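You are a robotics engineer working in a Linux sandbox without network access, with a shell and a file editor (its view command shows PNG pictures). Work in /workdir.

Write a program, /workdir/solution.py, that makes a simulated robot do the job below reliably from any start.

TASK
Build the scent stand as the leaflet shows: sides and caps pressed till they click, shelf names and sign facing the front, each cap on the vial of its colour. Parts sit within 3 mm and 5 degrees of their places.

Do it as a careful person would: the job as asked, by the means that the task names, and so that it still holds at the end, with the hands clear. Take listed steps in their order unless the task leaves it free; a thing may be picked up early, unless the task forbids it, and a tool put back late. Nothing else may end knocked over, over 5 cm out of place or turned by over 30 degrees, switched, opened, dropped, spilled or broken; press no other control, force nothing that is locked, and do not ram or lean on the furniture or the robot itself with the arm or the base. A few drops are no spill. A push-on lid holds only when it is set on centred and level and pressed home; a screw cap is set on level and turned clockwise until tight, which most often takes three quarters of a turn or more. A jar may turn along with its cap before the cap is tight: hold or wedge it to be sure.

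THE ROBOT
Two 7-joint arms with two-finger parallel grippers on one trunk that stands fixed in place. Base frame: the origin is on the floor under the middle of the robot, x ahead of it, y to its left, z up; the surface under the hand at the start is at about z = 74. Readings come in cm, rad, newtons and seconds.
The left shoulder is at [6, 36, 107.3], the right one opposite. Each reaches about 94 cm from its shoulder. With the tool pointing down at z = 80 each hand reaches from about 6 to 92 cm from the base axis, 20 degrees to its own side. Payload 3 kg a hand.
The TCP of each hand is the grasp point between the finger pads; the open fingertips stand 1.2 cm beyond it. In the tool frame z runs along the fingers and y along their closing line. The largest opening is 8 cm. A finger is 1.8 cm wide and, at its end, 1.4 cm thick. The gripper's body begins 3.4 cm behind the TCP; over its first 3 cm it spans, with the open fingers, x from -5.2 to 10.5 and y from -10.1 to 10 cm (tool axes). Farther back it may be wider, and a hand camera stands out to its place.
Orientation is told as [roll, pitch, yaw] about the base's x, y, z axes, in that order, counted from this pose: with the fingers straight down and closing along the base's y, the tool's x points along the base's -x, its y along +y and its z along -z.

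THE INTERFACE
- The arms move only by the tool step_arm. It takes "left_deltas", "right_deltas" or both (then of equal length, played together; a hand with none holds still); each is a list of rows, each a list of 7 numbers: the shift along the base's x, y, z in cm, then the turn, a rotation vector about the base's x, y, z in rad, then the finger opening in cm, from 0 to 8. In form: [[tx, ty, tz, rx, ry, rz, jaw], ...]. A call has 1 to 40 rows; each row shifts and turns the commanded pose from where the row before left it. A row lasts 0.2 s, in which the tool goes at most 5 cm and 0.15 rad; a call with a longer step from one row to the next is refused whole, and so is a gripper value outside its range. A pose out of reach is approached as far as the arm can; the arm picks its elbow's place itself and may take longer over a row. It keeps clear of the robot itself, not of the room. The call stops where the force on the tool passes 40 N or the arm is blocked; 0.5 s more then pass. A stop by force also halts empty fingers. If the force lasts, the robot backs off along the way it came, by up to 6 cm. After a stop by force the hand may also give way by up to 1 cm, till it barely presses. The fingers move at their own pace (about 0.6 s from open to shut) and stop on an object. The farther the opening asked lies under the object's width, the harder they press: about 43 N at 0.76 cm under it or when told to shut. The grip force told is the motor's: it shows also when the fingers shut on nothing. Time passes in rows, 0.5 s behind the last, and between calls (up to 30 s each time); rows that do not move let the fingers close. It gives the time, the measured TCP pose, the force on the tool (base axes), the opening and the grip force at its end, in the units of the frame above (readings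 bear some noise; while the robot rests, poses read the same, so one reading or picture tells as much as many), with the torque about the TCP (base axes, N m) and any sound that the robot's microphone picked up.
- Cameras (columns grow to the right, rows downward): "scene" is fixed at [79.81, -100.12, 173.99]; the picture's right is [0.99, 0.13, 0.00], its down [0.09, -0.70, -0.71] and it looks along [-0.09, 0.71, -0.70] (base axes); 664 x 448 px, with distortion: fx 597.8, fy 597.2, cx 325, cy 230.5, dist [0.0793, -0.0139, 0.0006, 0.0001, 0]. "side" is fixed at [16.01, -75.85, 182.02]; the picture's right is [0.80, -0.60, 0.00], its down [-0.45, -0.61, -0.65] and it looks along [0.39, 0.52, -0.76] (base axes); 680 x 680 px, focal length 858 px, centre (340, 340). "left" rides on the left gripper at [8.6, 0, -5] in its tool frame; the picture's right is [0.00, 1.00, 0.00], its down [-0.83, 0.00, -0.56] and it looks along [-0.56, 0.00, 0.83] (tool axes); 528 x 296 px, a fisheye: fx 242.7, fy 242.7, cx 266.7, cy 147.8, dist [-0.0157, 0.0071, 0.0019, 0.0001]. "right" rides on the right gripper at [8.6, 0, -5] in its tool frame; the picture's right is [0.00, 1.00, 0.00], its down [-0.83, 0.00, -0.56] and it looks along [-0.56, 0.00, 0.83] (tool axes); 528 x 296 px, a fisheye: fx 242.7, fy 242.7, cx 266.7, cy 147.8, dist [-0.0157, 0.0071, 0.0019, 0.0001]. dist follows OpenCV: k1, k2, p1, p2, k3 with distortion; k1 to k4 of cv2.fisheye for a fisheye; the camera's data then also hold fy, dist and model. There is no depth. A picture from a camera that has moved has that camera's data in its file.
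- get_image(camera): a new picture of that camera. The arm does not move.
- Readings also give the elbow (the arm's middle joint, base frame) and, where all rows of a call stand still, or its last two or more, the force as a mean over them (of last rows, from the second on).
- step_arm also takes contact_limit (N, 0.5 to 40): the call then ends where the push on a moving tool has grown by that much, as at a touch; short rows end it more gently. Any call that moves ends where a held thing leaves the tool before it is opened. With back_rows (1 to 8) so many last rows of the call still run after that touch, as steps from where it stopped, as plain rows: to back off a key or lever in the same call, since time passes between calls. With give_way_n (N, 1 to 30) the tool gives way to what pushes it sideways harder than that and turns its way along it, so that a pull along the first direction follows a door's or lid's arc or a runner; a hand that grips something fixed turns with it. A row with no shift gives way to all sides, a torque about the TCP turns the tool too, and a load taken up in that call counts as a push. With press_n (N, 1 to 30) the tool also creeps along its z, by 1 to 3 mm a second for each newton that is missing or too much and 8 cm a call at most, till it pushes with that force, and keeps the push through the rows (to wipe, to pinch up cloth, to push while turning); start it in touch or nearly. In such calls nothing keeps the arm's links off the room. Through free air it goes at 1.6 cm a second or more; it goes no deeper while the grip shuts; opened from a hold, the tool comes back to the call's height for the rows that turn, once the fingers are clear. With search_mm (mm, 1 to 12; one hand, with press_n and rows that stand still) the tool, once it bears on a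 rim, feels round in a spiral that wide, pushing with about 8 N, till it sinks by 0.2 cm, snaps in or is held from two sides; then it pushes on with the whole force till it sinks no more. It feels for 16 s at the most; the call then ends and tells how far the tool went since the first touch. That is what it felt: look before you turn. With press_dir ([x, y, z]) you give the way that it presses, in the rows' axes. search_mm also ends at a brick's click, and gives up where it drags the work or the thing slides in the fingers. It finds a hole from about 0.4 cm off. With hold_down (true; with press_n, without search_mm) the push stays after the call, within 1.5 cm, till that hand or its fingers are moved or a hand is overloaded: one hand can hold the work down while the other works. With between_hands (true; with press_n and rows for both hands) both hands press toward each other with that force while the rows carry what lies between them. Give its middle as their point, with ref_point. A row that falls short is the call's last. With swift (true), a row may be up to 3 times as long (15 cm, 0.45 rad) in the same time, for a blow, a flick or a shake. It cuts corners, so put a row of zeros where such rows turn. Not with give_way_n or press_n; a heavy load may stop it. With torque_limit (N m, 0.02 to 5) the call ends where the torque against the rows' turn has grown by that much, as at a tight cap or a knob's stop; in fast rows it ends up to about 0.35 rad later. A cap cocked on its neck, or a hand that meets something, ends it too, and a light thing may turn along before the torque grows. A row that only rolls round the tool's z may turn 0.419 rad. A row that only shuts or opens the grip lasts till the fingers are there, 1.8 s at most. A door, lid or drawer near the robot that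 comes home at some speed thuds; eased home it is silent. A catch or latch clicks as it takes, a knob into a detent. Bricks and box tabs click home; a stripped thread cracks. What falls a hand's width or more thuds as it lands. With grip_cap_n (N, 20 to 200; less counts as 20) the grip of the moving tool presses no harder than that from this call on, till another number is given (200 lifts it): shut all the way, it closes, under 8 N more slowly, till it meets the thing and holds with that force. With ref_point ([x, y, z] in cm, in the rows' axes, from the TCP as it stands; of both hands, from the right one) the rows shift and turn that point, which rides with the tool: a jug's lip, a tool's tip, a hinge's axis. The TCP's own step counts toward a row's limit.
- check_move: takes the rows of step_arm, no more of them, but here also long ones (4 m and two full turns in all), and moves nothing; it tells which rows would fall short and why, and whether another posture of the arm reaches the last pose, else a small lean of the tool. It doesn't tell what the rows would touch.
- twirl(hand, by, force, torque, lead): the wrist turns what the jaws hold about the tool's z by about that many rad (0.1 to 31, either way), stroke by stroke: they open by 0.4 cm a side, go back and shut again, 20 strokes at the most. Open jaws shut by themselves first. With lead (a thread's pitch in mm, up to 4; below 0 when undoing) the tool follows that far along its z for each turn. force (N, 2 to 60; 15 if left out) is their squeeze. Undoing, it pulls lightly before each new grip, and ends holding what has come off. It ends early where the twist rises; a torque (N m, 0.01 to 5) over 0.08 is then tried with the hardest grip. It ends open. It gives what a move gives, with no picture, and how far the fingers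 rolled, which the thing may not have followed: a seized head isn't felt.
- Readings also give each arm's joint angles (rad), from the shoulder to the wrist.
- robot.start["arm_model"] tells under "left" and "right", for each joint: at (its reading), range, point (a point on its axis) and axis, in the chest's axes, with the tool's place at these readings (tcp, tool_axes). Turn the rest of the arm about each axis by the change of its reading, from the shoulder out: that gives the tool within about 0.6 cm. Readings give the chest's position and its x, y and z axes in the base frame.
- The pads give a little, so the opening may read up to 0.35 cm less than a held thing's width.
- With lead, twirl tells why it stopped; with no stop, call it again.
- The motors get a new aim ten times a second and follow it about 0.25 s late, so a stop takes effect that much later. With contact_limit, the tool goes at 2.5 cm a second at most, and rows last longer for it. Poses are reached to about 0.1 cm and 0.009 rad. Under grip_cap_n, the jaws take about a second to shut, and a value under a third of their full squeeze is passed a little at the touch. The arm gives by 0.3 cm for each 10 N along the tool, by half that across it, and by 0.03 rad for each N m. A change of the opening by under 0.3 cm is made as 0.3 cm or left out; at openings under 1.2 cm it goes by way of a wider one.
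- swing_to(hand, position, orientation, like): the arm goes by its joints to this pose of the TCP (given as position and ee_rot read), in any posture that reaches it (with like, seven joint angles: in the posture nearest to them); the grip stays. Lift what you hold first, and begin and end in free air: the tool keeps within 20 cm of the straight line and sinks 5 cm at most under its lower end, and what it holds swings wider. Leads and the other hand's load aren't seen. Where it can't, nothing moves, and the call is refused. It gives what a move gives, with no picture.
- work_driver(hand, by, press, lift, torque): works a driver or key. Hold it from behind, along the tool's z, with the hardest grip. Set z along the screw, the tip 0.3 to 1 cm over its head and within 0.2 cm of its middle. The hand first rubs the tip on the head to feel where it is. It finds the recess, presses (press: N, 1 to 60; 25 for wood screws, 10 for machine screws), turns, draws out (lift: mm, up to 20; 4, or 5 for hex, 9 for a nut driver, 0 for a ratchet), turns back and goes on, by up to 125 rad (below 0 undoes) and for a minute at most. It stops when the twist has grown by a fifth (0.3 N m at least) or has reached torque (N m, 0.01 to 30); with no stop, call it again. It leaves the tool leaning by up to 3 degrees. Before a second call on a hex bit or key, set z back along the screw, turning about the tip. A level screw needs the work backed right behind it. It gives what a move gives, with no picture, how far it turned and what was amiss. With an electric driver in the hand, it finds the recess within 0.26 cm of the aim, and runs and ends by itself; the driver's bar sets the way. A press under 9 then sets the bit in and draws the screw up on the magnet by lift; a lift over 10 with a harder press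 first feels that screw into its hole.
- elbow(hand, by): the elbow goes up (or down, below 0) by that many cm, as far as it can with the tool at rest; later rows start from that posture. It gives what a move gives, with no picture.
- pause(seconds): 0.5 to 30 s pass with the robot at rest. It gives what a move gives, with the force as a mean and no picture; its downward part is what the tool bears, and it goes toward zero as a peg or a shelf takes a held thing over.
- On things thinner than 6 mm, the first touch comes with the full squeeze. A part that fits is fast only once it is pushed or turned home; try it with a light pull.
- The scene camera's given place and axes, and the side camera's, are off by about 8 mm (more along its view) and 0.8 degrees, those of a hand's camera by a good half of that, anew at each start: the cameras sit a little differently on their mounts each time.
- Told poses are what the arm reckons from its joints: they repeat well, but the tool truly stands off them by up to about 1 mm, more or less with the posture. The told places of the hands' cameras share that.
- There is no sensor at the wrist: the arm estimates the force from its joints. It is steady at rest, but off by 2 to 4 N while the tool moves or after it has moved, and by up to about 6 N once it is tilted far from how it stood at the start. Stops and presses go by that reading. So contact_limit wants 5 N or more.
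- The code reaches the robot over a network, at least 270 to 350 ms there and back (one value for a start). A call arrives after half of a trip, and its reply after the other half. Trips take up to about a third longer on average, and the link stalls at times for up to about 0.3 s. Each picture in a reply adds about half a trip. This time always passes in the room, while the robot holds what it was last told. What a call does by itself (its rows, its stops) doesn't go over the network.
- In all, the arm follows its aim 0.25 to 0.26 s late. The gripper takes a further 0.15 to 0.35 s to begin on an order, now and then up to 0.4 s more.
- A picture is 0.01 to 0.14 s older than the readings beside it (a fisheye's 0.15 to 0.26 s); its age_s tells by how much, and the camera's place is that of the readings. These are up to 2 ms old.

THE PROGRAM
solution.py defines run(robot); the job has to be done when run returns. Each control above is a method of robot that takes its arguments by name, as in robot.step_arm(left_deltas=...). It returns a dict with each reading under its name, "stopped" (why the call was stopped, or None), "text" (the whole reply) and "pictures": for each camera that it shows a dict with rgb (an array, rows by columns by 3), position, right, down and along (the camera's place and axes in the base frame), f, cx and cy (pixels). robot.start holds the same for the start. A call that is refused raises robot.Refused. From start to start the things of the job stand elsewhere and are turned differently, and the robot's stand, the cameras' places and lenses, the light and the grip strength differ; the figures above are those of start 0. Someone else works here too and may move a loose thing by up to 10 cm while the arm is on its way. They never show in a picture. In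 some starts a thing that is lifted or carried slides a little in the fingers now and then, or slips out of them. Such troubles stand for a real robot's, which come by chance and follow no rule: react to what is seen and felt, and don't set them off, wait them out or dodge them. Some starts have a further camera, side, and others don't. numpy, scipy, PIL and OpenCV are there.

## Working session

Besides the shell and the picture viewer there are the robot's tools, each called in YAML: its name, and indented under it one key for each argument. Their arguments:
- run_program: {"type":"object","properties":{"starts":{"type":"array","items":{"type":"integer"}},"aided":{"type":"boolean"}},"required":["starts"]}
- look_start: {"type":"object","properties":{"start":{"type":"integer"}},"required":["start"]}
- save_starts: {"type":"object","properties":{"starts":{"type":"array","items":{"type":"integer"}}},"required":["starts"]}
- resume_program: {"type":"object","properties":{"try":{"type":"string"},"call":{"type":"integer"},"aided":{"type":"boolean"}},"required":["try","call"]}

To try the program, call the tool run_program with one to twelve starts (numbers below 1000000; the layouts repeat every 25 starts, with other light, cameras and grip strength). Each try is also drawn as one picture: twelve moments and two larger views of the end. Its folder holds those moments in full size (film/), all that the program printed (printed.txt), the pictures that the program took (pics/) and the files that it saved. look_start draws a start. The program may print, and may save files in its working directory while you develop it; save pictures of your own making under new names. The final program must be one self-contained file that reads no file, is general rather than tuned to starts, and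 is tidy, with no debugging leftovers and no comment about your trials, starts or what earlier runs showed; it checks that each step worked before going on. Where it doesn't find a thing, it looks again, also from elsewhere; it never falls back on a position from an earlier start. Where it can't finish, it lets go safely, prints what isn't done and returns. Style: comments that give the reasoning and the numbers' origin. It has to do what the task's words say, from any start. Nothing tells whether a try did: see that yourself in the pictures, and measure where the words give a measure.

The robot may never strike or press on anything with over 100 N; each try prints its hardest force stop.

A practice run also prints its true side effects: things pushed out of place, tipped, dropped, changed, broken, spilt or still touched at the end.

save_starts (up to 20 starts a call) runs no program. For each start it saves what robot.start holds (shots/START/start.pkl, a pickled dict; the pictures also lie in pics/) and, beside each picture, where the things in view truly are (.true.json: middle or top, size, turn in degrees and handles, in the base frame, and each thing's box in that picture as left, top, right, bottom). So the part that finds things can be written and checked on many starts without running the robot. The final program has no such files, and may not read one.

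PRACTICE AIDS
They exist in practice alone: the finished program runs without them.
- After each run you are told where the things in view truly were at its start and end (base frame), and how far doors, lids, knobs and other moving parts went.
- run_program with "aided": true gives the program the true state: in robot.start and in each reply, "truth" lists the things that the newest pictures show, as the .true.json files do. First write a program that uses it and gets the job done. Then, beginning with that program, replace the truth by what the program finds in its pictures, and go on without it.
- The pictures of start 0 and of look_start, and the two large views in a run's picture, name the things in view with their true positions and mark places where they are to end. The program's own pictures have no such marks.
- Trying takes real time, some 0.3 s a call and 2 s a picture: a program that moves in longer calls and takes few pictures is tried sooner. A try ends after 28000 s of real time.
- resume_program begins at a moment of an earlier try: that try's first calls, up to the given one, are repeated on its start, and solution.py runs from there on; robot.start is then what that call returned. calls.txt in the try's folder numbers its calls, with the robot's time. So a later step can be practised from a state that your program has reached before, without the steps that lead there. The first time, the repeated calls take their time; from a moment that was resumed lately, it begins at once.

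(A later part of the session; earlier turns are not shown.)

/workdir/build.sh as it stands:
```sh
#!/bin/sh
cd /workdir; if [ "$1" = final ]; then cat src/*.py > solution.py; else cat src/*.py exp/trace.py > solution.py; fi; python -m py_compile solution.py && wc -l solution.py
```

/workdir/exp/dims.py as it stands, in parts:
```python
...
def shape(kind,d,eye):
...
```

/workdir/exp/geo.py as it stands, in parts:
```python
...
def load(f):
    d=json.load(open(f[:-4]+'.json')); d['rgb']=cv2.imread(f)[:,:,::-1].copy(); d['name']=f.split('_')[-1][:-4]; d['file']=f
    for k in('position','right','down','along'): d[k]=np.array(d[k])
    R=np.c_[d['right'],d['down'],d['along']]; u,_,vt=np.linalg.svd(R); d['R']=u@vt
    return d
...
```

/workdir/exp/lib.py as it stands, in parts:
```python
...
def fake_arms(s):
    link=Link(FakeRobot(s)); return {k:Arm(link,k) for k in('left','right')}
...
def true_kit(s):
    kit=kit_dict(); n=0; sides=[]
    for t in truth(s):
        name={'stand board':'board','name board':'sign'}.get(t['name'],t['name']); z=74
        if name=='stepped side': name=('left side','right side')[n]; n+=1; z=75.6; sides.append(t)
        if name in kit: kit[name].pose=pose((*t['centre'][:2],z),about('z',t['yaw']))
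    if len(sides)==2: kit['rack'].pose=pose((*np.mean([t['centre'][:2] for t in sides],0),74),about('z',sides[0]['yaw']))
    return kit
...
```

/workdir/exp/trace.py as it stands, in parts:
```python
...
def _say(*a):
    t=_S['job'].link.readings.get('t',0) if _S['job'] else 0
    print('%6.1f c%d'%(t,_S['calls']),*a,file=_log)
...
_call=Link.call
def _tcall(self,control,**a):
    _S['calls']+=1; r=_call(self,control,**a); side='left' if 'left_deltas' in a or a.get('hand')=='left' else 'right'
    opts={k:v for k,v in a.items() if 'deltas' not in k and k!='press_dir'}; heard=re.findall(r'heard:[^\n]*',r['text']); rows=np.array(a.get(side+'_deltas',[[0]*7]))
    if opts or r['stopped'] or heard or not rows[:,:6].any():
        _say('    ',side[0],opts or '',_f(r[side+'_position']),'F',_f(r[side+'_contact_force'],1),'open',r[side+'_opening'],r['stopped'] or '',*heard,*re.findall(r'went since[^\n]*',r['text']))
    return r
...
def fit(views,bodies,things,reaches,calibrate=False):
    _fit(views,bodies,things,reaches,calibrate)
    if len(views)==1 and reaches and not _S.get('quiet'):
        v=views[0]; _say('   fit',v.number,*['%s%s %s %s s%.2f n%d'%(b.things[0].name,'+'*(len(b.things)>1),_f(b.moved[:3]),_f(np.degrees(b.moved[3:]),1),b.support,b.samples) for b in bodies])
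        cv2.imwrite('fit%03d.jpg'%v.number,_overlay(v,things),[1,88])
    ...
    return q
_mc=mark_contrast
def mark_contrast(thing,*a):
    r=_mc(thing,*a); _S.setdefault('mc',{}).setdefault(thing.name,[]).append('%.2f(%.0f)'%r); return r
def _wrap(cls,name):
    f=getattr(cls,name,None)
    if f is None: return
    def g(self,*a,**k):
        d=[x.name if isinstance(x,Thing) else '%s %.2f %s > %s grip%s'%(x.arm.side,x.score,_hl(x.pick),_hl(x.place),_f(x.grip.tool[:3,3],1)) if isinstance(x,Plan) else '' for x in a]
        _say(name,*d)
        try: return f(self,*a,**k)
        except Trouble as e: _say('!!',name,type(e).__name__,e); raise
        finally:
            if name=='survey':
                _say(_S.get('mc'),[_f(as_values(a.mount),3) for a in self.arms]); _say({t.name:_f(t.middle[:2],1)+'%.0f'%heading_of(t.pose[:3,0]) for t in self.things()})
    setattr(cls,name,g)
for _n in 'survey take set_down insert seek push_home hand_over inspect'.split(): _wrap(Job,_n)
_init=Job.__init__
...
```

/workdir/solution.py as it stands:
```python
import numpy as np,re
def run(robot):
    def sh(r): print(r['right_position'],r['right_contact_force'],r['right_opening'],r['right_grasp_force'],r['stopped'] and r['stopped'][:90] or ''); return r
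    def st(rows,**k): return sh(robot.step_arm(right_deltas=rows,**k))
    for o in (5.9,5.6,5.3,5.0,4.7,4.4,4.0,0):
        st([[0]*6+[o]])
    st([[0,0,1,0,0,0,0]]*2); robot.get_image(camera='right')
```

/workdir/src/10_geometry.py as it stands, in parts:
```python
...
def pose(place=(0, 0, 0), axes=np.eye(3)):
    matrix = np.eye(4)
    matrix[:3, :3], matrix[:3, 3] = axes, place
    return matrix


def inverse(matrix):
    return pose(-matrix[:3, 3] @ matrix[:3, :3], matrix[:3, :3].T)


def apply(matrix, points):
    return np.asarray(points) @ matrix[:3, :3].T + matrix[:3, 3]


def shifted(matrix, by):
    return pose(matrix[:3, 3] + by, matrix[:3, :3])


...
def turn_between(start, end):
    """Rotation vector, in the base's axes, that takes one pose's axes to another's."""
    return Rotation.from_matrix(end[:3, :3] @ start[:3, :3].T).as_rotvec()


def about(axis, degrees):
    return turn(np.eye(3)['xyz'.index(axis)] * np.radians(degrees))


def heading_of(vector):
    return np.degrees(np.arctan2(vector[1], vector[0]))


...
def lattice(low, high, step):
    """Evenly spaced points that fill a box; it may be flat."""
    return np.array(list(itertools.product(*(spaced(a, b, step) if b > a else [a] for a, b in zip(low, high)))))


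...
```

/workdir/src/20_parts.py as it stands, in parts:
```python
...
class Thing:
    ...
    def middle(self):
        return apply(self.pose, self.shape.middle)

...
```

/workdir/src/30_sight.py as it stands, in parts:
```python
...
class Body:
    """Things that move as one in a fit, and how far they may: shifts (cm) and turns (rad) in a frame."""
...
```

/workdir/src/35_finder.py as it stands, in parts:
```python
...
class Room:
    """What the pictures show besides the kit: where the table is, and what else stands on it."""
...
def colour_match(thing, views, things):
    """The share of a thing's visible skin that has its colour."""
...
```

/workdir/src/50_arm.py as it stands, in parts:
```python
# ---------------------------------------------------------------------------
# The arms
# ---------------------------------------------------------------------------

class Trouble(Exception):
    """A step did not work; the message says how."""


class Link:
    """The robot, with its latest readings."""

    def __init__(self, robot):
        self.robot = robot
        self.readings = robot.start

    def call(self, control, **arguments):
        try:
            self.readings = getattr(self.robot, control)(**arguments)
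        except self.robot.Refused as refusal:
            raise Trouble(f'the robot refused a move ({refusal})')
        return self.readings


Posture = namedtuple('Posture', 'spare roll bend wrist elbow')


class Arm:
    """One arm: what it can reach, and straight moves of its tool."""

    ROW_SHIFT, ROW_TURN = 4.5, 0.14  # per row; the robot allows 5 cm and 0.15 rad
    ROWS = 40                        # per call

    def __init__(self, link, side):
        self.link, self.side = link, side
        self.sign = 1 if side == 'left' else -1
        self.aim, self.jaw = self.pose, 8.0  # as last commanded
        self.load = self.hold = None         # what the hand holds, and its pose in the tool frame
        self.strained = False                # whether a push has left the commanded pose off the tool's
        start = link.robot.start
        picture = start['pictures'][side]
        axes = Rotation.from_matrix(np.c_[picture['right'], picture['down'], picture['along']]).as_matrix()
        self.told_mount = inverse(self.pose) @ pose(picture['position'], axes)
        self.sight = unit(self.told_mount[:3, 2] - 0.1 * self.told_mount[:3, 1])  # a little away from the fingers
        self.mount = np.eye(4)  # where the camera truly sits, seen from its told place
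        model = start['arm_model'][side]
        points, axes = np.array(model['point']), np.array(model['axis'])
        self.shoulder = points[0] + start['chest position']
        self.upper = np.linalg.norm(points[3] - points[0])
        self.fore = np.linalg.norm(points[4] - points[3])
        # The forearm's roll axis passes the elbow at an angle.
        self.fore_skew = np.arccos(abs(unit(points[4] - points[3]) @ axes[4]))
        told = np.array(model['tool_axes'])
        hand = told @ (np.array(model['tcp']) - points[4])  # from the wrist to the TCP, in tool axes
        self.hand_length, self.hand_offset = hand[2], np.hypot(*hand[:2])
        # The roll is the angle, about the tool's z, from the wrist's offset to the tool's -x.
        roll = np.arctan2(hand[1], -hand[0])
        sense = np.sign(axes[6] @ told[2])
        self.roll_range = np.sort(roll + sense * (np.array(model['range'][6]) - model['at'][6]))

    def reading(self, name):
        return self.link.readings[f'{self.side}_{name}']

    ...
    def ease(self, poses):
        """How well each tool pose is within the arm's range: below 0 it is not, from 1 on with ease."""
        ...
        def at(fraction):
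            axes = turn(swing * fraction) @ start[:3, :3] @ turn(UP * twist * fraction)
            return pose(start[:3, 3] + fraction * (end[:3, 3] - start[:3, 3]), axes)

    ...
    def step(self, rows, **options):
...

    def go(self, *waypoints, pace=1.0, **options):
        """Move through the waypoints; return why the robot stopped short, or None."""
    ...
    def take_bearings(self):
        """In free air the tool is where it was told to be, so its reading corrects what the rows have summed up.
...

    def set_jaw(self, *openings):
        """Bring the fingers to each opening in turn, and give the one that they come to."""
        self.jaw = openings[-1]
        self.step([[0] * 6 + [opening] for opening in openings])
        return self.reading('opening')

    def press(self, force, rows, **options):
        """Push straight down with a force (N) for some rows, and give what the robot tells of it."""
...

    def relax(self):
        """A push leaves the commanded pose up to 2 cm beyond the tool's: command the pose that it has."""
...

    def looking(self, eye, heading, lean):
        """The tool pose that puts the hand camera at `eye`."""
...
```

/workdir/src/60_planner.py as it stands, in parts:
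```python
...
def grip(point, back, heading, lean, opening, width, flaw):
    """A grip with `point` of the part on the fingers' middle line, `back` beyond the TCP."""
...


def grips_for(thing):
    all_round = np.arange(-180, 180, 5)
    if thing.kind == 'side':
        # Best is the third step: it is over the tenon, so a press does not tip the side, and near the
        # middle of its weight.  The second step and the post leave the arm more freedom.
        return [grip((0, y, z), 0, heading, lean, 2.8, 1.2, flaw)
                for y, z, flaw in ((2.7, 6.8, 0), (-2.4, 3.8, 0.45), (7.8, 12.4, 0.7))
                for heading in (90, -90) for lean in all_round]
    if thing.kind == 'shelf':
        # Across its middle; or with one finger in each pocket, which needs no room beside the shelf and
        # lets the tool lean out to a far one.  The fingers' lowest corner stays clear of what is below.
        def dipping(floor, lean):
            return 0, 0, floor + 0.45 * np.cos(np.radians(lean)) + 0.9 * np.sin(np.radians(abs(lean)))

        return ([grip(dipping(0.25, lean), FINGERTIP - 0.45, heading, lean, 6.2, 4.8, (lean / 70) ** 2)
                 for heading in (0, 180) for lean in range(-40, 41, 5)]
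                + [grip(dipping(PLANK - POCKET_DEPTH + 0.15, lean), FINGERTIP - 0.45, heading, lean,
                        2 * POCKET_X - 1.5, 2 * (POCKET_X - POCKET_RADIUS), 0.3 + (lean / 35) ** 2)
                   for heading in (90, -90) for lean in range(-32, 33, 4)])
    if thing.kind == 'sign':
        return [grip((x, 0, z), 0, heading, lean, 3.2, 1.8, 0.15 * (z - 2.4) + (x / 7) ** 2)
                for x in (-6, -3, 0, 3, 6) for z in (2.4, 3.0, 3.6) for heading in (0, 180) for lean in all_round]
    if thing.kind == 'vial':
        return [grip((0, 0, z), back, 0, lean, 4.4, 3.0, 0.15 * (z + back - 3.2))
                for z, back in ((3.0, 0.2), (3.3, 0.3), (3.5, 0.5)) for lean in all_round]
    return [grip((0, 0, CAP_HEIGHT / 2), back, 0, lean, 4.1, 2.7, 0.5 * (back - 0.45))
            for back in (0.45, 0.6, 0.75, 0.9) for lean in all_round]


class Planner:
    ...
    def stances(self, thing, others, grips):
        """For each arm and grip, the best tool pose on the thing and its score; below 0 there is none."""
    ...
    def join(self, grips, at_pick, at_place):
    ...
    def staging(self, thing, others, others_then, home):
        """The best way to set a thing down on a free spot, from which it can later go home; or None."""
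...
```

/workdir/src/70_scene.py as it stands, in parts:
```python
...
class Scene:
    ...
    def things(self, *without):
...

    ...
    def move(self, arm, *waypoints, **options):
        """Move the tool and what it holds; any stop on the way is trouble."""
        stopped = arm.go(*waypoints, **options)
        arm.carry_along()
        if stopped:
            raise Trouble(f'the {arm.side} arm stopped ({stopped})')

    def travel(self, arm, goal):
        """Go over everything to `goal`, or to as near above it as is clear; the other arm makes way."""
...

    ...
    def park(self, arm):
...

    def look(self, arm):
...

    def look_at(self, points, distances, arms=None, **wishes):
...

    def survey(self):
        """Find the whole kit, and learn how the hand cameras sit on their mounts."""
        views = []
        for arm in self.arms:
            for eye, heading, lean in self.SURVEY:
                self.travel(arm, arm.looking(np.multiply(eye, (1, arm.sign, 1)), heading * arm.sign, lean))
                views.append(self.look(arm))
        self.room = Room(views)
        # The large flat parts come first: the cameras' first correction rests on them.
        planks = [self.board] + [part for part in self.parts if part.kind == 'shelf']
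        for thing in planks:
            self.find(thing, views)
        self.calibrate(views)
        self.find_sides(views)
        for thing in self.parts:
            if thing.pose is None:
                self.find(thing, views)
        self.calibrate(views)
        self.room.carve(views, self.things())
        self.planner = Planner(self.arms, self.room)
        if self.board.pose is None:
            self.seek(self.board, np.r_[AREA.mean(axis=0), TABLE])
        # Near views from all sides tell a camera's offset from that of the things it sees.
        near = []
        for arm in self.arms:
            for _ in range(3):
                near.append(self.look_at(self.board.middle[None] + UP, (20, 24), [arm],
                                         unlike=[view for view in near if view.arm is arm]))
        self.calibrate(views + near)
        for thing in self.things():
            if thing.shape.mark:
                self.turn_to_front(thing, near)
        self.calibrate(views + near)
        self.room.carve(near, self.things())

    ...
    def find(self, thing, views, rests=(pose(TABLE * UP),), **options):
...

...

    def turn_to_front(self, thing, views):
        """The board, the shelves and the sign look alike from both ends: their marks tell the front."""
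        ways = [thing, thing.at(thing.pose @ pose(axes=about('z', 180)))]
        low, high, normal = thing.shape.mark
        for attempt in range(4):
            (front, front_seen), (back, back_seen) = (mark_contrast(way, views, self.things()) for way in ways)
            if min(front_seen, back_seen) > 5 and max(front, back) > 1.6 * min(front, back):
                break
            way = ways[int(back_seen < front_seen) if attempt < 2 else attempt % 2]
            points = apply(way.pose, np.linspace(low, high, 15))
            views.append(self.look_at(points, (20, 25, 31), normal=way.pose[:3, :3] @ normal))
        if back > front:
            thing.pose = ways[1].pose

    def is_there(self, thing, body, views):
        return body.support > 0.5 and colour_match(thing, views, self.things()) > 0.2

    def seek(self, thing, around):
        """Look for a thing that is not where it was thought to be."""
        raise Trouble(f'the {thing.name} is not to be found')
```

```bash
cd /workdir; cat > exp/t_plan2.py <<'EOF'
from exp.lib import *
class R:
    clutter=np.full((87,133),74.)
    def over_table(p,m): return p[...,0]>R.edge+m
s=int(sys.argv[1]); name=sys.argv[2]
arms=fake_arms(s); kit=true_kit(s); P=Planner(list(arms.values()),R); T=[t for t in kit.values() if t.pose is not None]
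for t in T[2:]:
    if t.name==name: break
    t.pose=t.home; t.mounted=True
O=[o for o in T if o is not t]; G=grips_for(t); np.set_printoptions(precision=1,suppress=True,linewidth=250)
print(t.pose[:3,3],heading_of(t.pose[:3,0]))
for w,x in (('pick',t),('place',t.at(t.home))):
    tools,sc,me=P.stances(x,O,G)
    for a in range(2): print(w,a,' '.join('%d'%min(9,10*v) if v>0 else '.' for v in sc[a]))
    for a,arm in enumerate(P.arms): print('ease ',a,' '.join('%d'%min(9,10*v) if v>0 else '.' for v in arm.ease(tools[a])))
EOF
python -m exp.t_plan2 0 'cream shelf'; python -m exp.t_plan2 20 'pink shelf'
```

```text
[72.7  7.6 74. ] -1.0
pick 0 . . . . . . . . . . . . . . . . . . . . . . . . . . . . . . . . . . 8 6 2 . . . . . . . . . . . . . . . . . . . . . . . . . 2 6 8 8 8 8
pick 1 . . . . . . . . . . . . . . . . . . . . . . . . . . . . . . . . . . . . . . . . . . . . . . . . . . . . . . . . . . . . . . . . . . . .
ease  0 . . . . . 5 9 9 9 9 9 9 8 4 4 . . 5 6 6 4 8 9 9 9 9 9 9 5 . . . . . 9 9 9 9 9 9 6 3 0 . . . . . . . . 4 7 9 9 9 9 9 9 9 9 9 9 9 9 9 9 9
ease  1 . . . . . . . . . 3 7 9 9 9 9 9 8 9 9 9 9 9 9 7 3 . . . . . . . . . . . . . . . . . . 1 3 6 7 9 9 9 9 9 9 8 5 2 . . . . . . . . . . . .
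place 0 . . . . . . . . . 2 5 8 8 6 . . . . 2 4 4 2 0 . . . . . . . . . . . . . . . . . . . . 3 6 8 9 9 9 9 9 9 9 9 9 9 8 6 3 . . . . . . . . .
place 1 . 2 4 4 6 8 5 2 0 . . . . . . . . . 2 4 4 6 8 8 9 8 8 8 8 8 6 . . . . . . . . . . . 2 6 6 8 9 9 9 8 6 6 8 9 9 9 8 6 6 2 . . . . . . . .
ease  0 . . . . . . . . . 2 5 8 9 9 9 9 9 9 9 9 7 3 0 . . . . . . . . . . . . . . . . . . . . 3 7 9 9 9 9 9 9 9 9 9 9 9 9 7 3 . . . . . . . . .
ease  1 9 9 9 9 9 9 6 3 0 . . . . . . . . 0 3 6 9 9 9 9 9 9 9 9 9 9 9 9 9 9 . . . . 4 9 9 9 9 9 9 9 9 9 9 8 6 6 8 9 9 9 9 9 9 9 9 9 9 4 . . . .
[86.   0.8 74. ] -87.0
pick 0 . . . . . . . . . . . . . . . . . . . . . . . . . . . . . . . . . . . . . . . . . . . . . . . . . . . . . . . . . . . . . . . . . . . .
pick 1 . . . . . . . . . . . . . . . . . . . . . . . . . . . . . . . . . . . . . . . . . . . . . . . . . . . . . . . . . . . . . . . . . . . .
ease  0 . . . . . . . . . . . . . . . . . . . . . . . . . . . . . . . . . . . . . . . . . . . . . . . . . . . . . . . . . . . . . . . . . . . .
ease  1 . . . . . . . . . . . . . . . . . . . . . . . . . . . . . . . . . . . . . . . . . . . . . . . . . . . . . . . . . . . . . . . . . . . .
place 0 . . . 6 8 9 9 9 9 9 9 8 5 5 . . . . . . 5 5 8 9 9 9 9 9 9 8 6 . . . . 2 6 8 9 6 3 . . . . . . . . . . 9 9 9 9 9 9 9 9 9 9 9 9 9 8 6 2 .
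place 1 . . . 6 8 9 9 9 9 9 9 9 8 6 . . . . . . 6 8 9 9 9 9 9 9 9 8 6 . . . . 2 6 8 9 9 9 9 9 9 9 9 9 9 9 9 9 9 9 9 6 1 . . . . . . . . . . . .
ease  0 9 9 9 9 9 9 9 9 9 9 9 8 5 5 . . . 9 6 5 5 5 8 9 9 9 9 9 9 9 9 9 9 9 9 9 9 9 9 8 4 0 . . . . . . . . . 9 9 9 9 9 9 9 9 9 9 9 9 9 9 9 9 9
ease  1 9 9 9 9 9 9 9 9 9 9 9 9 9 9 5 . . 9 9 9 9 9 9 9 9 9 9 9 9 9 9 9 9 9 9 9 9 9 9 9 9 9 9 9 9 9 9 9 9 9 9 9 9 9 9 4 . . . . . . . . . . . .
```

```bash
cd /workdir; python - <<'EOF'
f='src/60_planner.py'
s=open(f).read(); i=s.index("        # Across its middle; or with"); j=s.index("    if thing.kind == 'sign'")
open(f,'w').write(s[:i]+'''        # Across its middle; or from pocket to pocket, which needs no room beside the shelf and lets the
        # tool lean out to a far one; or, for one farther still, from a pocket to the end.
        def dipping(x, floor, heading, lean, width, flaw):
            z = floor + 0.45 * np.cos(np.radians(lean)) + 0.9 * np.sin(np.radians(abs(lean)))  # lowest corner at `floor`
            return grip((x, 0, z), FINGERTIP - 0.45, heading, lean, width + 1.6, width, flaw)

        inner, outer, end = POCKET_X - POCKET_RADIUS, POCKET_X + POCKET_RADIUS, thing.shape.high[0]
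        pinches = [(0, 2 * inner, 0.3)] + [(sign * (outer + end) / 2, end - outer, 0.9) for sign in (-1, 1)]
        return ([dipping(0, 0.25, heading, lean, 4.8, (lean / 70) ** 2) for heading in (0, 180) for lean in range(-40, 41, 5)]
                + [dipping(x, PLANK - POCKET_DEPTH + 0.15, heading, lean, width, flaw + (lean / 35) ** 2)
                   for x, width, flaw in pinches for heading in (90, -90) for lean in range(-32, 33, 4)])
'''+s[j:])

f='src/70_scene.py'
s=open(f).read()
s=s.replace('''        stopped = arm.go(*waypoints, **options)
        arm.carry_along()
        if stopped:
            raise Trouble(f'the {arm.side} arm stopped ({stopped})')
''','''        stopped = arm.go(*waypoints, **options)
        arm.take_bearings()
        arm.carry_along()
        if stopped:
            raise Trouble(f'the {arm.side} arm {stopped}')
''')
i=s.index("    def survey(self)"); j=s.index("        self.room = Room(views)")
s=s[:i]+'''    def overview(self):
        """Pictures of the whole table."""
        views = []
        for arm in self.arms:
            for eye, heading, lean in self.SURVEY:
                arm.jaw = 8.0
                self.travel(arm, arm.looking(np.multiply(eye, (1, arm.sign, 1)), heading * arm.sign, lean))
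                views.append(self.look(arm))
        return views

    def survey(self):
        """Find the whole kit, and learn how the hand cameras sit on their mounts."""
        views = self.overview()
'''+s[j:]
s=s.replace('''        if self.board.pose is None:
            self.seek(self.board, np.r_[AREA.mean(axis=0), TABLE])
''','''        for thing in [self.board] + self.parts:
            if thing.pose is None:
                self.seek(thing)
''')
s=s.replace("self.turn_to_front(thing, near)\n","self.turn_to_front(thing, views + near)\n")
i=s.index("    def turn_to_front(")
s=s[:i]+'''    def turn_to_front(self, thing, views):
        """The board, the shelves and the sign look alike from both ends: their marks tell the front."""
        ways = [thing, thing.at(thing.pose @ pose(axes=about('z', 180)))]
        normal, ink, blank, _ = thing.shape.mark
        more = []
        for attempt in range(5):
            as_is, turned = (mark_evidence(way, views + more, self.things()) for way in ways)
            if abs(as_is - turned) > 1.5 or attempt == 4:
                break
            way = ways[(attempt + (turned > as_is)) % 2]
            more.append(self.look_at(apply(way.pose, np.vstack([ink, blank])[::5]), (20, 25, 31),
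                                     normal=way.pose[:3, :3] @ normal, unlike=more[:-1]))
        if turned > as_is:
            thing.pose = ways[1].pose

    def is_there(self, thing, body, views):
        return body.support > 0.5 and colour_match(thing, views, self.things()) > 0.2

    def seek(self, thing):
        """Look for a thing that is not where it was thought to be: around there first, then all over the table."""
        views, last = [], thing.pose
        if last is not None:
            around = np.r_[thing.middle[:2], TABLE + 2]
            thing.pose = None
            for _ in range(4):
                views.append(self.look_at(around + lattice((-8, -8, 0), (8, 8, 0), 4), (32, 38), unlike=views))
            area = np.clip(around[:2] + [[-20], [20]], *AREA)
        if last is None or not self.find(thing, views, area=area):
            views += self.overview()
            if not self.find(thing, views):
                raise Trouble(f'the {thing.name} is not to be found')
        if thing.shape.mark:
            self.turn_to_front(thing, views)


'''
open(f,'w').write(s)

f='src/80_job.py'
open(f,'w').write('''# ---------------------------------------------------------------------------
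# The job
# ---------------------------------------------------------------------------

class Job(Scene):
    HOVER = 6.0       # a part is looked at from at least this far above its grip
    TOUCH = 7.0       # N; the arm's force estimate is off by up to 4 N while it moves
    NEAR_SLACK = (0.4, 0.4, 0.08, 0.002, 0.002, 0.03)  # told tool heights are off by up to 0.1 cm
    HELD_SLACK = (0.25, 0.05, 0.15, 0.008, 0.03, 0.015)  # in tool axes: the pads leave x, z and a turn about y
    NEAR_REACHES = (12, 7, 4, 3)

    def make_room(self, index):
        """Set a part aside if the growing stand would put it out of the gripper's reach."""
        part = self.parts[index]
        then = self.things(*self.parts[:index + 1]) + [earlier.at(earlier.home) for earlier in self.parts[:index]]
        now, later = (self.planner.stances(part, others, grips_for(part))[1].max() for others in (self.things(part), then))
        if later < min(0.5, now):
            plan = self.planner.staging(part, self.things(part), then, part.home)
            if plan:
                self.take(part, plan)
                self.set_down(part, plan)

    def mount(self, index):
        part = self.parts[index]
        for _ in range(3):
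            plan = self.planner.plan(part, part.home, self.things(part))
            detour = None
            if part.kind != 'side' and (not plan or plan.score < 0.35):
                detour = self.planner.staging(part, self.things(part), self.things(part), part.home)
            if detour and (not plan or detour.score > plan.score + 0.15):
                self.take(part, detour)
                self.set_down(part, detour)
            elif plan:
                self.take(part, plan)
                self.insert(part, plan)
                return
            else:
                raise Trouble('no way')

    def take(self, thing, plan):
        arm, believed = plan.arm, thing.pose
        arm.jaw = plan.grip.opening
        self.travel(arm, shifted(plan.pick, self.HOVER * UP))
        view, body = self.look(arm), Body([thing], self.NEAR_SLACK)
        fit([view], [body], self.things(), self.NEAR_REACHES)
        if not self.is_there(thing, body, [view]):
            thing.pose = believed
            raise Trouble(f'the {thing.name} is not where it was')
        thing.pose[2, 3] = believed[2, 3] + (thing.pose[2, 3] - believed[2, 3]) / 2
        tool = thing.pose @ inverse(believed) @ plan.pick
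        self.move(arm, shifted(tool, (arm.aim[2, 3] - tool[2, 3]) * UP), shifted(tool, self.HOVER * UP), pace=0.3)
        self.move(arm, tool, pace=0.3, contact_limit=self.TOUCH)
        # Shut at full speed, a finger would strike the part; steps of 0.45 cm make the touch gentle.
        opening = arm.set_jaw(*(plan.grip.width + np.array([0.9, 0.45, 0])), 0)
        if not -0.45 < opening - plan.grip.width < 0.5:
            raise Trouble(f'the fingers missed the {thing.name}')
        off = (inverse(arm.pose) @ tool)[:3, 3] * (1, 0, 1)  # along y the fingers have centred it
        arm.load, arm.hold, arm.grip = thing, pose(off) @ inverse(tool) @ thing.pose, plan.grip
        self.move(arm, shifted(arm.aim, 2.5 * UP), pace=0.25)

    def aimed(self, arm, goal):
        """The tool pose that brings what the arm holds to `goal`; a round thing keeps its spin."""
        if arm.load.round:
            goal = goal @ pose(axes=about('z', heading_of((inverse(goal) @ arm.aim @ arm.hold)[:3, 0])))
        return goal @ inverse(arm.hold)

    def see_load(self, arm, view, bodies):
        """Fit what the arm holds, together with other bodies, to a picture."""
        arm.load.pose = view.tool @ arm.hold
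        held = Body([arm.load], self.HELD_SLACK, view.tool)
        fit([view], [held] + bodies, self.things(), self.NEAR_REACHES)
        arm.hold = inverse(view.tool) @ arm.load.pose
        return held

    def set_down(self, thing, plan):
        arm = plan.arm
        self.travel(arm, shifted(plan.place, 3 * UP))
        self.see_load(arm, self.look(arm), [])
        tool = self.aimed(arm, plan.goal)
        self.move(arm, shifted(tool, 3 * UP), pace=0.4)
        arm.go(shifted(tool, -0.15 * UP), pace=0.3, contact_limit=self.TOUCH)
        self.let_go(arm)
        thing.pose = plan.goal
        fit([self.look(arm)], [Body([thing], ON_TABLE)], self.things(), self.NEAR_REACHES)

    def let_go(self, arm):
        arm.set_jaw(arm.grip.opening)
        arm.load = None
        arm.relax()
        self.move(arm, shifted(arm.aim, self.HOVER * UP), pace=0.3)

    def insert(self, part, plan):
        arm = plan.arm
        self.travel(arm, shifted(plan.place, (part.depth + 2) * UP))
        for _ in range(3):
            view = self.look(arm)
            stand = Body(self.stand, self.NEAR_SLACK)
            self.see_load(arm, view, [stand])
            if part.round:  # a vial has play in its pocket, a shelf on its pegs
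                fit([view], [Body(part.bearers, (0.08, 0.08, 0.03, 0.002, 0.002, 0.005))], self.things(), (4, 3))
            tool = self.aimed(arm, part.home)
            above = shifted(tool, (arm.aim[2, 3] - tool[2, 3]) * UP)
            error = np.linalg.norm(above[:3, 3] - arm.aim[:3, 3]) + 10 * np.linalg.norm(turn_between(arm.aim, above))
            self.move(arm, above, shifted(tool, (part.depth + 1.5) * UP), pace=0.3)
            if error < 0.5:
                break
        arm.go(shifted(tool, -0.2 * UP), pace=0.3, contact_limit=self.TOUCH)

        def short():
            return arm.pose[2, 3] - tool[2, 3]

        heard = ''
        if short() > 0.25:
            heard += arm.press(8, 6, give_way_n=2)
        if short() > 0.6 * part.depth:
            heard += arm.press(10, 6, search_mm=4)
        if part.clicks and 'snap' not in heard:
            heard += arm.press(30, 12, give_way_n=2)
        self.note(part, short(), heard)
        self.let_go(arm)
        part.pose, part.mounted = part.home, True
        view = self.look(arm)
        fit([view], [Body(self.stand, self.NEAR_SLACK)], self.things(), self.NEAR_REACHES)
        twin = part.at(part.pose)
        fit([view], [Body([twin], (0.3, 0.3, 0.3, 0.03, 0.03, 0.03))], self.things(part) + [twin], (8, 4, 3))

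    def note(self, *what):
        pass

    def recover(self, part):
        for arm in self.arms:
            if arm.load and arm.reading('opening') > arm.grip.width - 0.6:
                raise Trouble('still holding')
            if arm.aim[2, 3] < 100:
                arm.load = None
                self.move(arm, shifted(arm.aim, self.HOVER * UP), pace=0.3)
            arm.load = None
        self.seek(part)

    def persist(self, step, index):
        for _ in range(3):
            try:
                return step(index)
            except Trouble:
                self.recover(self.parts[index])
        raise Trouble('gave up')

    def prepare(self):
        self.survey()
        for index in range(len(self.parts)):
            self.persist(self.make_room, index)

    def build(self):
        for index, part in enumerate(self.parts):
            if not part.mounted:
                self.persist(self.mount, index)
        for arm in self.arms:
            self.park(arm)


def run(robot):
    job = Job(robot)
    job.prepare()
    job.build()


''')
s=open('src/50_arm.py').read()
s=s.replace("self.load = self.hold = None         # what the hand holds, and its pose in the tool frame","self.load = self.hold = self.grip = None  # what the hand holds, its pose in the tool frame, and the Grip")
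open('src/50_arm.py','w').write(s)

s=open('exp/trace.py').read()
i=s.index("_mc=mark_contrast"); j=s.index("def _wrap(")
s=s[:i]+'''_mc=mark_evidence
def mark_evidence(thing,*a):
    r=_mc(thing,*a); _S.setdefault('mc',{}).setdefault(thing.name,[]).append('%.1f'%r); return r
'''+s[j:]
s=s.replace("except Trouble as e: _say('!!',name,type(e).__name__,e); raise","except Trouble as e:\n            if not getattr(e,'said',0): e.said=1; _say('!!',name,type(e).__name__,e); _S.setdefault('troubles',[]).append('c%d %s %s: %s'%(_S['calls'],name,d[0] if d else '',str(e)[-60:]))\n            raise")
i=s.index("for _n in 'survey"); 
s=s[:i]+'''for _n in 'survey take set_down insert seek push_home hand_over inspect recover'.split(): _wrap(Job,_n)
Job.note=lambda self,part,short,heard: _say('  ==',part.name,'short %.2f'%short,re.findall('heard:[^\\n]*',heard))
def _state(j): return dict(things=[(t.pose,t.mounted,{k:v for k,v in vars(t).items() if isinstance(v,(bool,int,float))}) for t in [j.board,j.rack]+j.parts],room=j.room,arms=[(a.mount,a.aim,a.jaw,a.strained) for a in j.arms],start=_S['start'],calls=_S['calls'])
_mount=Job.mount
def _tmount(self,*a):
    if not any(arm.load for arm in self.arms): pickle.dump(_state(self),open('ck%03d.pkl'%_S['calls'],'wb'))
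    return _mount(self,*a)
Job.mount=_tmount
_init=Job.__init__
class _Proxy:
    def __init__(s,robot,start): s._r=robot; s.start=start
    def __getattr__(s,k): return getattr(s._r,k)
def _tinit(self,robot):
    _S['job']=None; ck=None
    if 'arm_model' not in robot.start or robot.start['t']>0: ck=pickle.load(open(open('/workdir/resume.txt').read().strip(),'rb'))
    _S['start']=ck['start'] if ck else {**robot.start,'pictures':{k:{a:b for a,b in p.items() if a!='rgb'} for k,p in robot.start['pictures'].items()}}
    _init(self,_Proxy(robot,_S['start']) if ck else robot); _S['job']=self
    if ck:
        _S['calls']=ck['calls']; self.room=ck['room']; self.planner=Planner(self.arms,self.room); self.prepare=lambda:None
        self.link.readings=robot.start if 'left_position' in robot.start else robot.pause(seconds=0.5)
        for t,(p,m,o) in zip([self.board,self.rack]+self.parts,ck['things']): vars(t).update(o); t.pose,t.mounted=p,m
        for a,st in zip(self.arms,ck['arms']): a.mount,a.aim,a.jaw,a.strained=st
Job.__init__=_tinit
_run=run
def run(robot):
    t0=time.time()
    try: _run(robot)
    except Exception: _say(traceback.format_exc()); print(traceback.format_exc()[-120:])
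    finally:
        j=_S['job']; pickle.dump(dict(looks=_S.get('looks'),clutter=j.room and j.room.clutter,inland=j.room and j.room.inland),open('looks.pkl','wb'))
        _say('real %.0f s'%(time.time()-t0),'mounted',sum(p.mounted for p in j.parts))
'''
s=s.replace("_S['calls']+=1; r=_call(self,control,**a)","_S['calls']+=1; r=_call(self,control,**a)")
s=s.replace("if k!='press_dir'","if k not in('press_dir','position','orientation','like')").replace("and k!='press_dir'","and k not in('press_dir','position','orientation','like')")
s=s.replace("r['stopped'] or '',*heard","(r['stopped'] or '').replace('the force on the tool','F').split(';')[0][:110],*heard")
open('exp/trace.py','w').write(s)
EOF
sed -i 's/_S\[.job.\].link.readings.get(.t.,0) if _S\[.job.\] else 0/_S["job"].link.readings.get("t",0) if _S["job"] else 0/' exp/trace.py
./build.sh; python -m exp.t_plan 13 20 2 8
```

```text
1604 solution.py
13 | -89 | early pishe -1.00>0.66 0.66(48,-28) | early sisig -1.00>1.00 0.76(45,2) | crshe:l0.40f0.31 | 13s
20 | -4 | pishe:l0.81f1.54 | 9s
2 | 161 | early pishe -1.00>0.34 0.34(42,-2) | early sisig -1.00>1.00 0.86(48,-22) | lesid:0.01 via 0.80 | crshe:l0.60f0.35 | orvia:r0.52 | 9s
8 | -86 | early pishe -1.00>0.77 0.77(45,0) | early sisig -1.00>1.00 0.80(52,0) | brshe:l1.00f0.30 | pishe:l1.00f0.31 | crshe:None via 0.80 | 10s
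```

run_program:
  starts: [0,6,10]

```text
start 0: the program ran to its end; ended at 4 s after 1 calls; force stops 0; side effects: none; picture: runs/013_start0/film.png
truly, at the start (base frame, cm): stand board middle [69.0, -7.9, 74.9], turned -90.0 degrees; brown shelf middle [72.7, 15.9, 74.9], turned -6.0 degrees; orange vial middle [84.2, -35.1, 76.9], turned 39.0 degrees; blue vial middle [73.8, -29.5, 76.9], turned -98.0 degrees; pink shelf middle [84.4, -8.1, 74.9], turned -81.0 degrees; red vial middle [73.8, -41.8, 76.9], turned 14.0 degrees; purple vial middle [82.8, -45.2, 76.9], turned -31.0 degrees; cream shelf middle [72.7, 7.6, 74.9], turned -1.0 degrees; yellow vial middle [75.3, -35.4, 76.9], turned -23.0 degrees; green vial middle [85.4, -29.1, 76.9], turned 17.0 degrees; name board middle [77.7, -23.2, 76.1], turned 175.0 degrees; stepped side middle [64.4, 29.9, 82.5], turned -90.0 degrees; stepped side middle [64.4, 23.9, 82.5], turned -90.0 degrees; orange cap middle [49.9, -28.2, 74.9], turned -100.0 degrees; blue cap middle [68.6, -42.3, 74.9], turned -96.0 degrees; red cap middle [67.7, -29.6, 74.9], turned 60.0 degrees
truly, at the end (base frame, cm): stand board middle [69.0, -7.9, 74.9], turned -90.0 degrees; brown shelf middle [72.7, 15.9, 74.9], turned -6.0 degrees; orange vial middle [84.2, -35.1, 76.9], turned 39.0 degrees; blue vial middle [73.8, -29.5, 76.9], turned -98.0 degrees; pink shelf middle [84.4, -8.1, 74.9], turned -81.0 degrees; red vial middle [73.8, -41.8, 76.9], turned 14.0 degrees; purple vial middle [82.8, -45.2, 76.9], turned -31.0 degrees; cream shelf middle [72.7, 7.6, 74.9], turned -1.0 degrees; yellow vial middle [75.3, -35.4, 76.9], turned -23.0 degrees; green vial middle [85.4, -29.1, 76.9],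 turned 17.0 degrees; name board middle [77.7, -23.2, 76.1], turned 175.0 degrees; stepped side middle [64.4, 29.9, 82.5], turned -90.0 degrees; stepped side middle [64.4, 23.9, 82.5], turned -90.0 degrees; orange cap middle [49.9, -28.2, 74.9], turned -100.0 degrees; blue cap middle [68.6, -42.3, 74.9], turned -96.0 degrees; red cap middle [67.7, -29.6, 74.9], turned 60.0 degrees
ine 1220, in move
    arm.carry_along()
    ^^^^^^^^^^^^^^^
AttributeError: 'Arm' object has no attribute 'carry_along'

start 6: the program ran to its end; ended at 3 s after 1 calls; force stops 0; side effects: none; picture: runs/013_start6/film.png
truly, at the start (base frame, cm): stand board middle [55.4, 7.6, 74.9], turned -13.0 degrees; brown shelf middle [61.9, 31.1, 74.9], turned -7.0 degrees; orange vial middle [72.9, -21.8, 76.9], turned -6.0 degrees; blue vial middle [61.5, -13.4, 76.9], turned 6.0 degrees; pink shelf middle [73.3, 8.1, 74.9], turned -85.0 degrees; red vial middle [68.1, -19.5, 76.9], turned -6.0 degrees; purple vial middle [82.8, -19.2, 76.9], turned 16.0 degrees; cream shelf middle [62.0, 23.3, 74.9], turned 0.0 degrees; yellow vial middle [62.7, -19.3, 76.9], turned -158.0 degrees; green vial middle [75.0, -15.5, 76.9], turned -30.0 degrees; name board middle [67.1, -8.5, 76.1], turned -176.0 degrees; stepped side middle [53.1, 48.2, 82.5], turned -85.0 degrees; stepped side middle [53.6, 42.2, 82.5], turned -85.0 degrees; orange cap middle [42.6, -11.8, 74.9], turned -31.0 degrees; blue cap middle [68.1, -13.6, 74.9], turned -109.0 degrees; red cap middle [51.4, -8.9, 74.9], turned -72.0 degrees
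truly, at the end (base frame, cm): stand board middle [55.4, 7.6, 74.9], turned -13.0 degrees; brown shelf middle [61.9, 31.1, 74.9], turned -7.0 degrees; orange vial middle [72.9, -21.8, 76.9], turned -6.0 degrees; blue vial middle [61.5, -13.4, 76.9], turned 6.0 degrees; pink shelf middle [73.3, 8.1, 74.9], turned -85.0 degrees; red vial middle [68.1, -19.5, 76.9], turned -6.0 degrees; purple vial middle [82.8, -19.2, 76.9], turned 16.0 degrees; cream shelf middle [62.0, 23.3, 74.9], turned 0.0 degrees; yellow vial middle [62.7, -19.3, 76.9], turned -158.0 degrees; green vial middle [75.0, -15.5, 76.9], turned -30.0 degrees; name board middle [67.1, -8.5, 76.1], turned -176.0 degrees; stepped side middle [53.1, 48.2, 82.5], turned -85.0 degrees; stepped side middle [53.6, 42.2, 82.5], turned -85.0 degrees; orange cap middle [42.6, -11.8, 74.9], turned -31.0 degrees; blue cap middle [68.1, -13.6, 74.9], turned -109.0 degrees; red cap middle [51.4, -8.9, 74.9], turned -72.0 degrees
ine 1220, in move
    arm.carry_along()
    ^^^^^^^^^^^^^^^
AttributeError: 'Arm' object has no attribute 'carry_along'

start 10: the program ran to its end; ended at 5 s after 1 calls; force stops 0; side effects: none; picture: runs/013_start10/film.png
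truly, at the start (base frame, cm): stand board middle [67.0, -8.3, 74.9], turned -94.0 degrees; brown shelf middle [67.0, 16.0, 74.9], turned 2.0 degrees; orange vial middle [80.1, -36.1, 76.9], turned 15.0 degrees; blue vial middle [74.8, -28.7, 76.9], turned 16.0 degrees; pink shelf middle [84.2, -7.6, 74.9], turned -87.0 degrees; red vial middle [72.3, -40.3, 76.9], turned 13.0 degrees; purple vial middle [72.5, -47.7, 76.9], turned 103.0 degrees; cream shelf middle [71.9, 9.1, 74.9], turned 0.0 degrees; yellow vial middle [73.7, -35.1, 76.9], turned 6.0 degrees; green vial middle [85.8, -31.8, 76.9], turned -6.0 degrees; name board middle [77.2, -24.0, 76.1], turned -179.0 degrees; stepped side middle [71.6, 31.5, 82.5], turned -127.0 degrees; stepped side middle [68.0, 26.7, 82.5], turned -127.0 degrees; orange cap middle [51.3, -31.5, 74.9], turned -77.0 degrees; blue cap middle [65.8, -43.7, 74.9], turned -103.0 degrees; red cap middle [56.4, -23.3, 74.9], turned -93.0 degrees
truly, at the end (base frame, cm): stand board middle [67.0, -8.3, 74.9], turned -94.0 degrees; brown shelf middle [67.0, 16.0, 74.9], turned 2.0 degrees; orange vial middle [80.1, -36.1, 76.9], turned 15.0 degrees; blue vial middle [74.8, -28.7, 76.9], turned 16.0 degrees; pink shelf middle [84.2, -7.6, 74.9], turned -87.0 degrees; red vial middle [72.3, -40.3, 76.9], turned 13.0 degrees; purple vial middle [72.5, -47.7, 76.9], turned 103.0 degrees; cream shelf middle [71.9, 9.1, 74.9], turned 0.0 degrees; yellow vial middle [73.7, -35.1, 76.9], turned 6.0 degrees; green vial middle [85.8, -31.8, 76.9], turned -6.0 degrees; name board middle [77.2, -24.0, 76.1], turned -179.0 degrees; stepped side middle [71.6, 31.5, 82.5], turned -127.0 degrees; stepped side middle [68.0, 26.7, 82.5],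 turned -127.0 degrees; orange cap middle [51.3, -31.5, 74.9], turned -77.0 degrees; blue cap middle [65.8, -43.7, 74.9], turned -103.0 degrees; red cap middle [56.4, -23.3, 74.9], turned -93.0 degrees
ine 1220, in move
    arm.carry_along()
    ^^^^^^^^^^^^^^^
AttributeError: 'Arm' object has no attribute 'carry_along'
```

```bash
cd /workdir; python - <<'EOF'
s=open('src/50_arm.py').read()
s=s.replace("    def set_jaw(self","    def carry_along(self):\n        if self.load:\n            self.load.pose = self.aim @ self.hold\n\n    def set_jaw(self")
open('src/50_arm.py','w').write(s)
EOF
cat > exp/lint.py <<'EOF'
"""scratch: undefined names/attributes, and unused definitions, in the src files"""
import ast,glob,builtins,numpy as np,cv2,itertools,copy,collections
from scipy import ndimage
from scipy.spatial import cKDTree
from scipy.spatial.transform import Rotation
src=''.join(open(f).read() for f in sorted(glob.glob('/workdir/src/*.py'))); T=ast.parse(src)
known=set('Refused start get_image step_arm _replace _asdict'.split())
for o in (np,np.ndarray,np.linalg,cv2,ndimage,cKDTree,Rotation,itertools,itertools.chain,copy,list,dict,set,str,tuple,collections.Counter): known|=set(dir(o))
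defs=set(); names=set(dir(builtins)); used=collections.Counter()
for n in ast.walk(T):
    if isinstance(n,(ast.FunctionDef,ast.ClassDef)): defs.add(n.name); names.add(n.name)
    if isinstance(n,ast.Attribute):
        if isinstance(n.ctx,ast.Store): defs.add(n.attr)
        else: used[n.attr]+=1
    if isinstance(n,ast.Name):
        if isinstance(n.ctx,ast.Store):
            names.add(n.id)
            if n.id.isupper(): defs.add(n.id)
        else: used[n.id]+=1
    if isinstance(n,ast.arg): names.add(n.arg)
    if isinstance(n,ast.alias): names.add(n.asname or n.name); defs.add(n.asname or n.name)
    if isinstance(n,ast.ExceptHandler) and n.name: names.add(n.name)
    if isinstance(n,ast.Call) and getattr(n.func,'id','')=='namedtuple': known|=set(n.args[1].value.split())
bad={n.attr for n in ast.walk(T) if isinstance(n,ast.Attribute) and n.attr not in known|defs}|{n.id for n in ast.walk(T) if isinstance(n,ast.Name) and n.id not in names}
if bad: print('UNDEFINED',bad)
un={d for d in defs if not used[d] and d not in('run','__init__')}
if un: print('unused',un)
long=[i+1 for i,l in enumerate(src.split('\n')) if len(l)>130]
if long: print('long lines',long)
EOF
cat > build.sh <<'EOF'
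#!/bin/sh
cd /workdir; if [ "$1" = final ]; then cat src/*.py > solution.py; else cat src/*.py exp/trace.py > solution.py; fi; python -m py_compile solution.py && wc -l solution.py; python exp/lint.py
EOF
./build.sh
```

```text
1608 solution.py
unused {'angle_between'}
```

run_program:
  starts: [0,6]

```text
start 0: the program ran to its end; ended at 262 s after 91 calls; force stops 0; side effects: none; picture: runs/014_start0/film.png
truly, at the start (base frame, cm): stand board middle [69.0, -7.9, 74.9], turned -90.0 degrees; brown shelf middle [72.7, 15.9, 74.9], turned -6.0 degrees; orange vial middle [84.2, -35.1, 76.9], turned 39.0 degrees; blue vial middle [73.8, -29.5, 76.9], turned -98.0 degrees; pink shelf middle [84.4, -8.1, 74.9], turned -81.0 degrees; red vial middle [73.8, -41.8, 76.9], turned 14.0 degrees; purple vial middle [82.8, -45.2, 76.9], turned -31.0 degrees; cream shelf middle [72.7, 7.6, 74.9], turned -1.0 degrees; yellow vial middle [75.3, -35.4, 76.9], turned -23.0 degrees; green vial middle [85.4, -29.1, 76.9], turned 17.0 degrees; name board middle [77.7, -23.2, 76.1], turned 175.0 degrees; stepped side middle [64.4, 29.9, 82.5], turned -90.0 degrees; stepped side middle [64.4, 23.9, 82.5], turned -90.0 degrees; orange cap middle [49.9, -28.2, 74.9], turned -100.0 degrees; blue cap middle [68.6, -42.3, 74.9], turned -96.0 degrees; red cap middle [67.7, -29.6, 74.9], turned 60.0 degrees
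truly, at the end (base frame, cm): stand board middle [69.0, -7.9, 74.9], turned -90.0 degrees; brown shelf middle [72.7, 15.9, 74.9], turned -6.0 degrees; orange vial middle [84.2, -35.1, 76.9], turned 39.0 degrees; blue vial middle [73.8, -29.5, 76.9], turned -98.0 degrees; pink shelf middle [82.9, -8.0, 74.9], turned -86.0 degrees; red vial middle [73.8, -41.8, 76.9], turned 14.0 degrees; purple vial middle [82.8, -45.2, 76.9], turned -31.0 degrees; cream shelf middle [72.7, 7.6, 74.9], turned -1.0 degrees; yellow vial middle [75.3, -35.4, 76.9], turned -23.0 degrees; green vial middle [85.4, -29.1, 76.9], turned 17.0 degrees; name board middle [77.7, -23.2, 76.1], turned 175.0 degrees; stepped side middle [64.4, 29.9, 82.5], turned -90.0 degrees; stepped side middle [64.4, 23.9, 82.5], turned -90.0 degrees; orange cap middle [49.9, -28.2, 74.9], turned -100.0 degrees; blue cap middle [68.6, -42.3, 74.9], turned -96.0 degrees; red cap middle [67.7, -29.6, 74.9], turned 60.0 degrees
^^^^^^^^^^^^^^^^^^
  File "solution.py", line 1498, in persist
    raise Trouble('gave up')
<run_path>.Trouble: gave up

start 6: the program ran to its end; ended at 109 s after 36 calls; force stops 0; side effects: none; picture: runs/014_start6/film.png
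truly, at the start (base frame, cm): stand board middle [55.4, 7.6, 74.9], turned -13.0 degrees; brown shelf middle [61.9, 31.1, 74.9], turned -7.0 degrees; orange vial middle [72.9, -21.8, 76.9], turned -6.0 degrees; blue vial middle [61.5, -13.4, 76.9], turned 6.0 degrees; pink shelf middle [73.3, 8.1, 74.9], turned -85.0 degrees; red vial middle [68.1, -19.5, 76.9], turned -6.0 degrees; purple vial middle [82.8, -19.2, 76.9], turned 16.0 degrees; cream shelf middle [62.0, 23.3, 74.9], turned 0.0 degrees; yellow vial middle [62.7, -19.3, 76.9], turned -158.0 degrees; green vial middle [75.0, -15.5, 76.9], turned -30.0 degrees; name board middle [67.1, -8.5, 76.1], turned -176.0 degrees; stepped side middle [53.1, 48.2, 82.5], turned -85.0 degrees; stepped side middle [53.6, 42.2, 82.5], turned -85.0 degrees; orange cap middle [42.6, -11.8, 74.9], turned -31.0 degrees; blue cap middle [68.1, -13.6, 74.9], turned -109.0 degrees; red cap middle [51.4, -8.9, 74.9], turned -72.0 degrees
truly, at the end (base frame, cm): stand board middle [55.4, 7.6, 74.9], turned -13.0 degrees; brown shelf middle [61.9, 31.1, 74.9], turned -7.0 degrees; orange vial middle [72.9, -21.8, 76.9], turned -6.0 degrees; blue vial middle [61.5, -13.4, 76.9], turned 6.0 degrees; pink shelf middle [73.3, 8.1, 74.9], turned -85.0 degrees; red vial middle [68.1, -19.5, 76.9], turned -6.0 degrees; purple vial middle [82.8, -19.2, 76.9], turned 16.0 degrees; cream shelf middle [62.0, 23.3, 74.9], turned 0.0 degrees; yellow vial middle [62.7, -19.3, 76.9], turned -158.0 degrees; green vial middle [75.0, -15.5, 76.9], turned -30.0 degrees; name board middle [67.1, -8.5, 76.1], turned -176.0 degrees; stepped side middle [53.1, 48.2, 82.5], turned -85.0 degrees; stepped side middle [53.6, 42.2, 82.5], turned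 -85.0 degrees; orange cap middle [42.6, -11.8, 74.9], turned -31.0 degrees; blue cap middle [68.1, -13.6, 74.9], turned -109.0 degrees; red cap middle [51.4, -8.9, 74.9], turned -72.0 degrees
^^^^^^^^^^^^^^^^^^^
_pickle.PicklingError: Can't pickle <class '<run_path>.Room'>: import of module '<run_path>' failed
```

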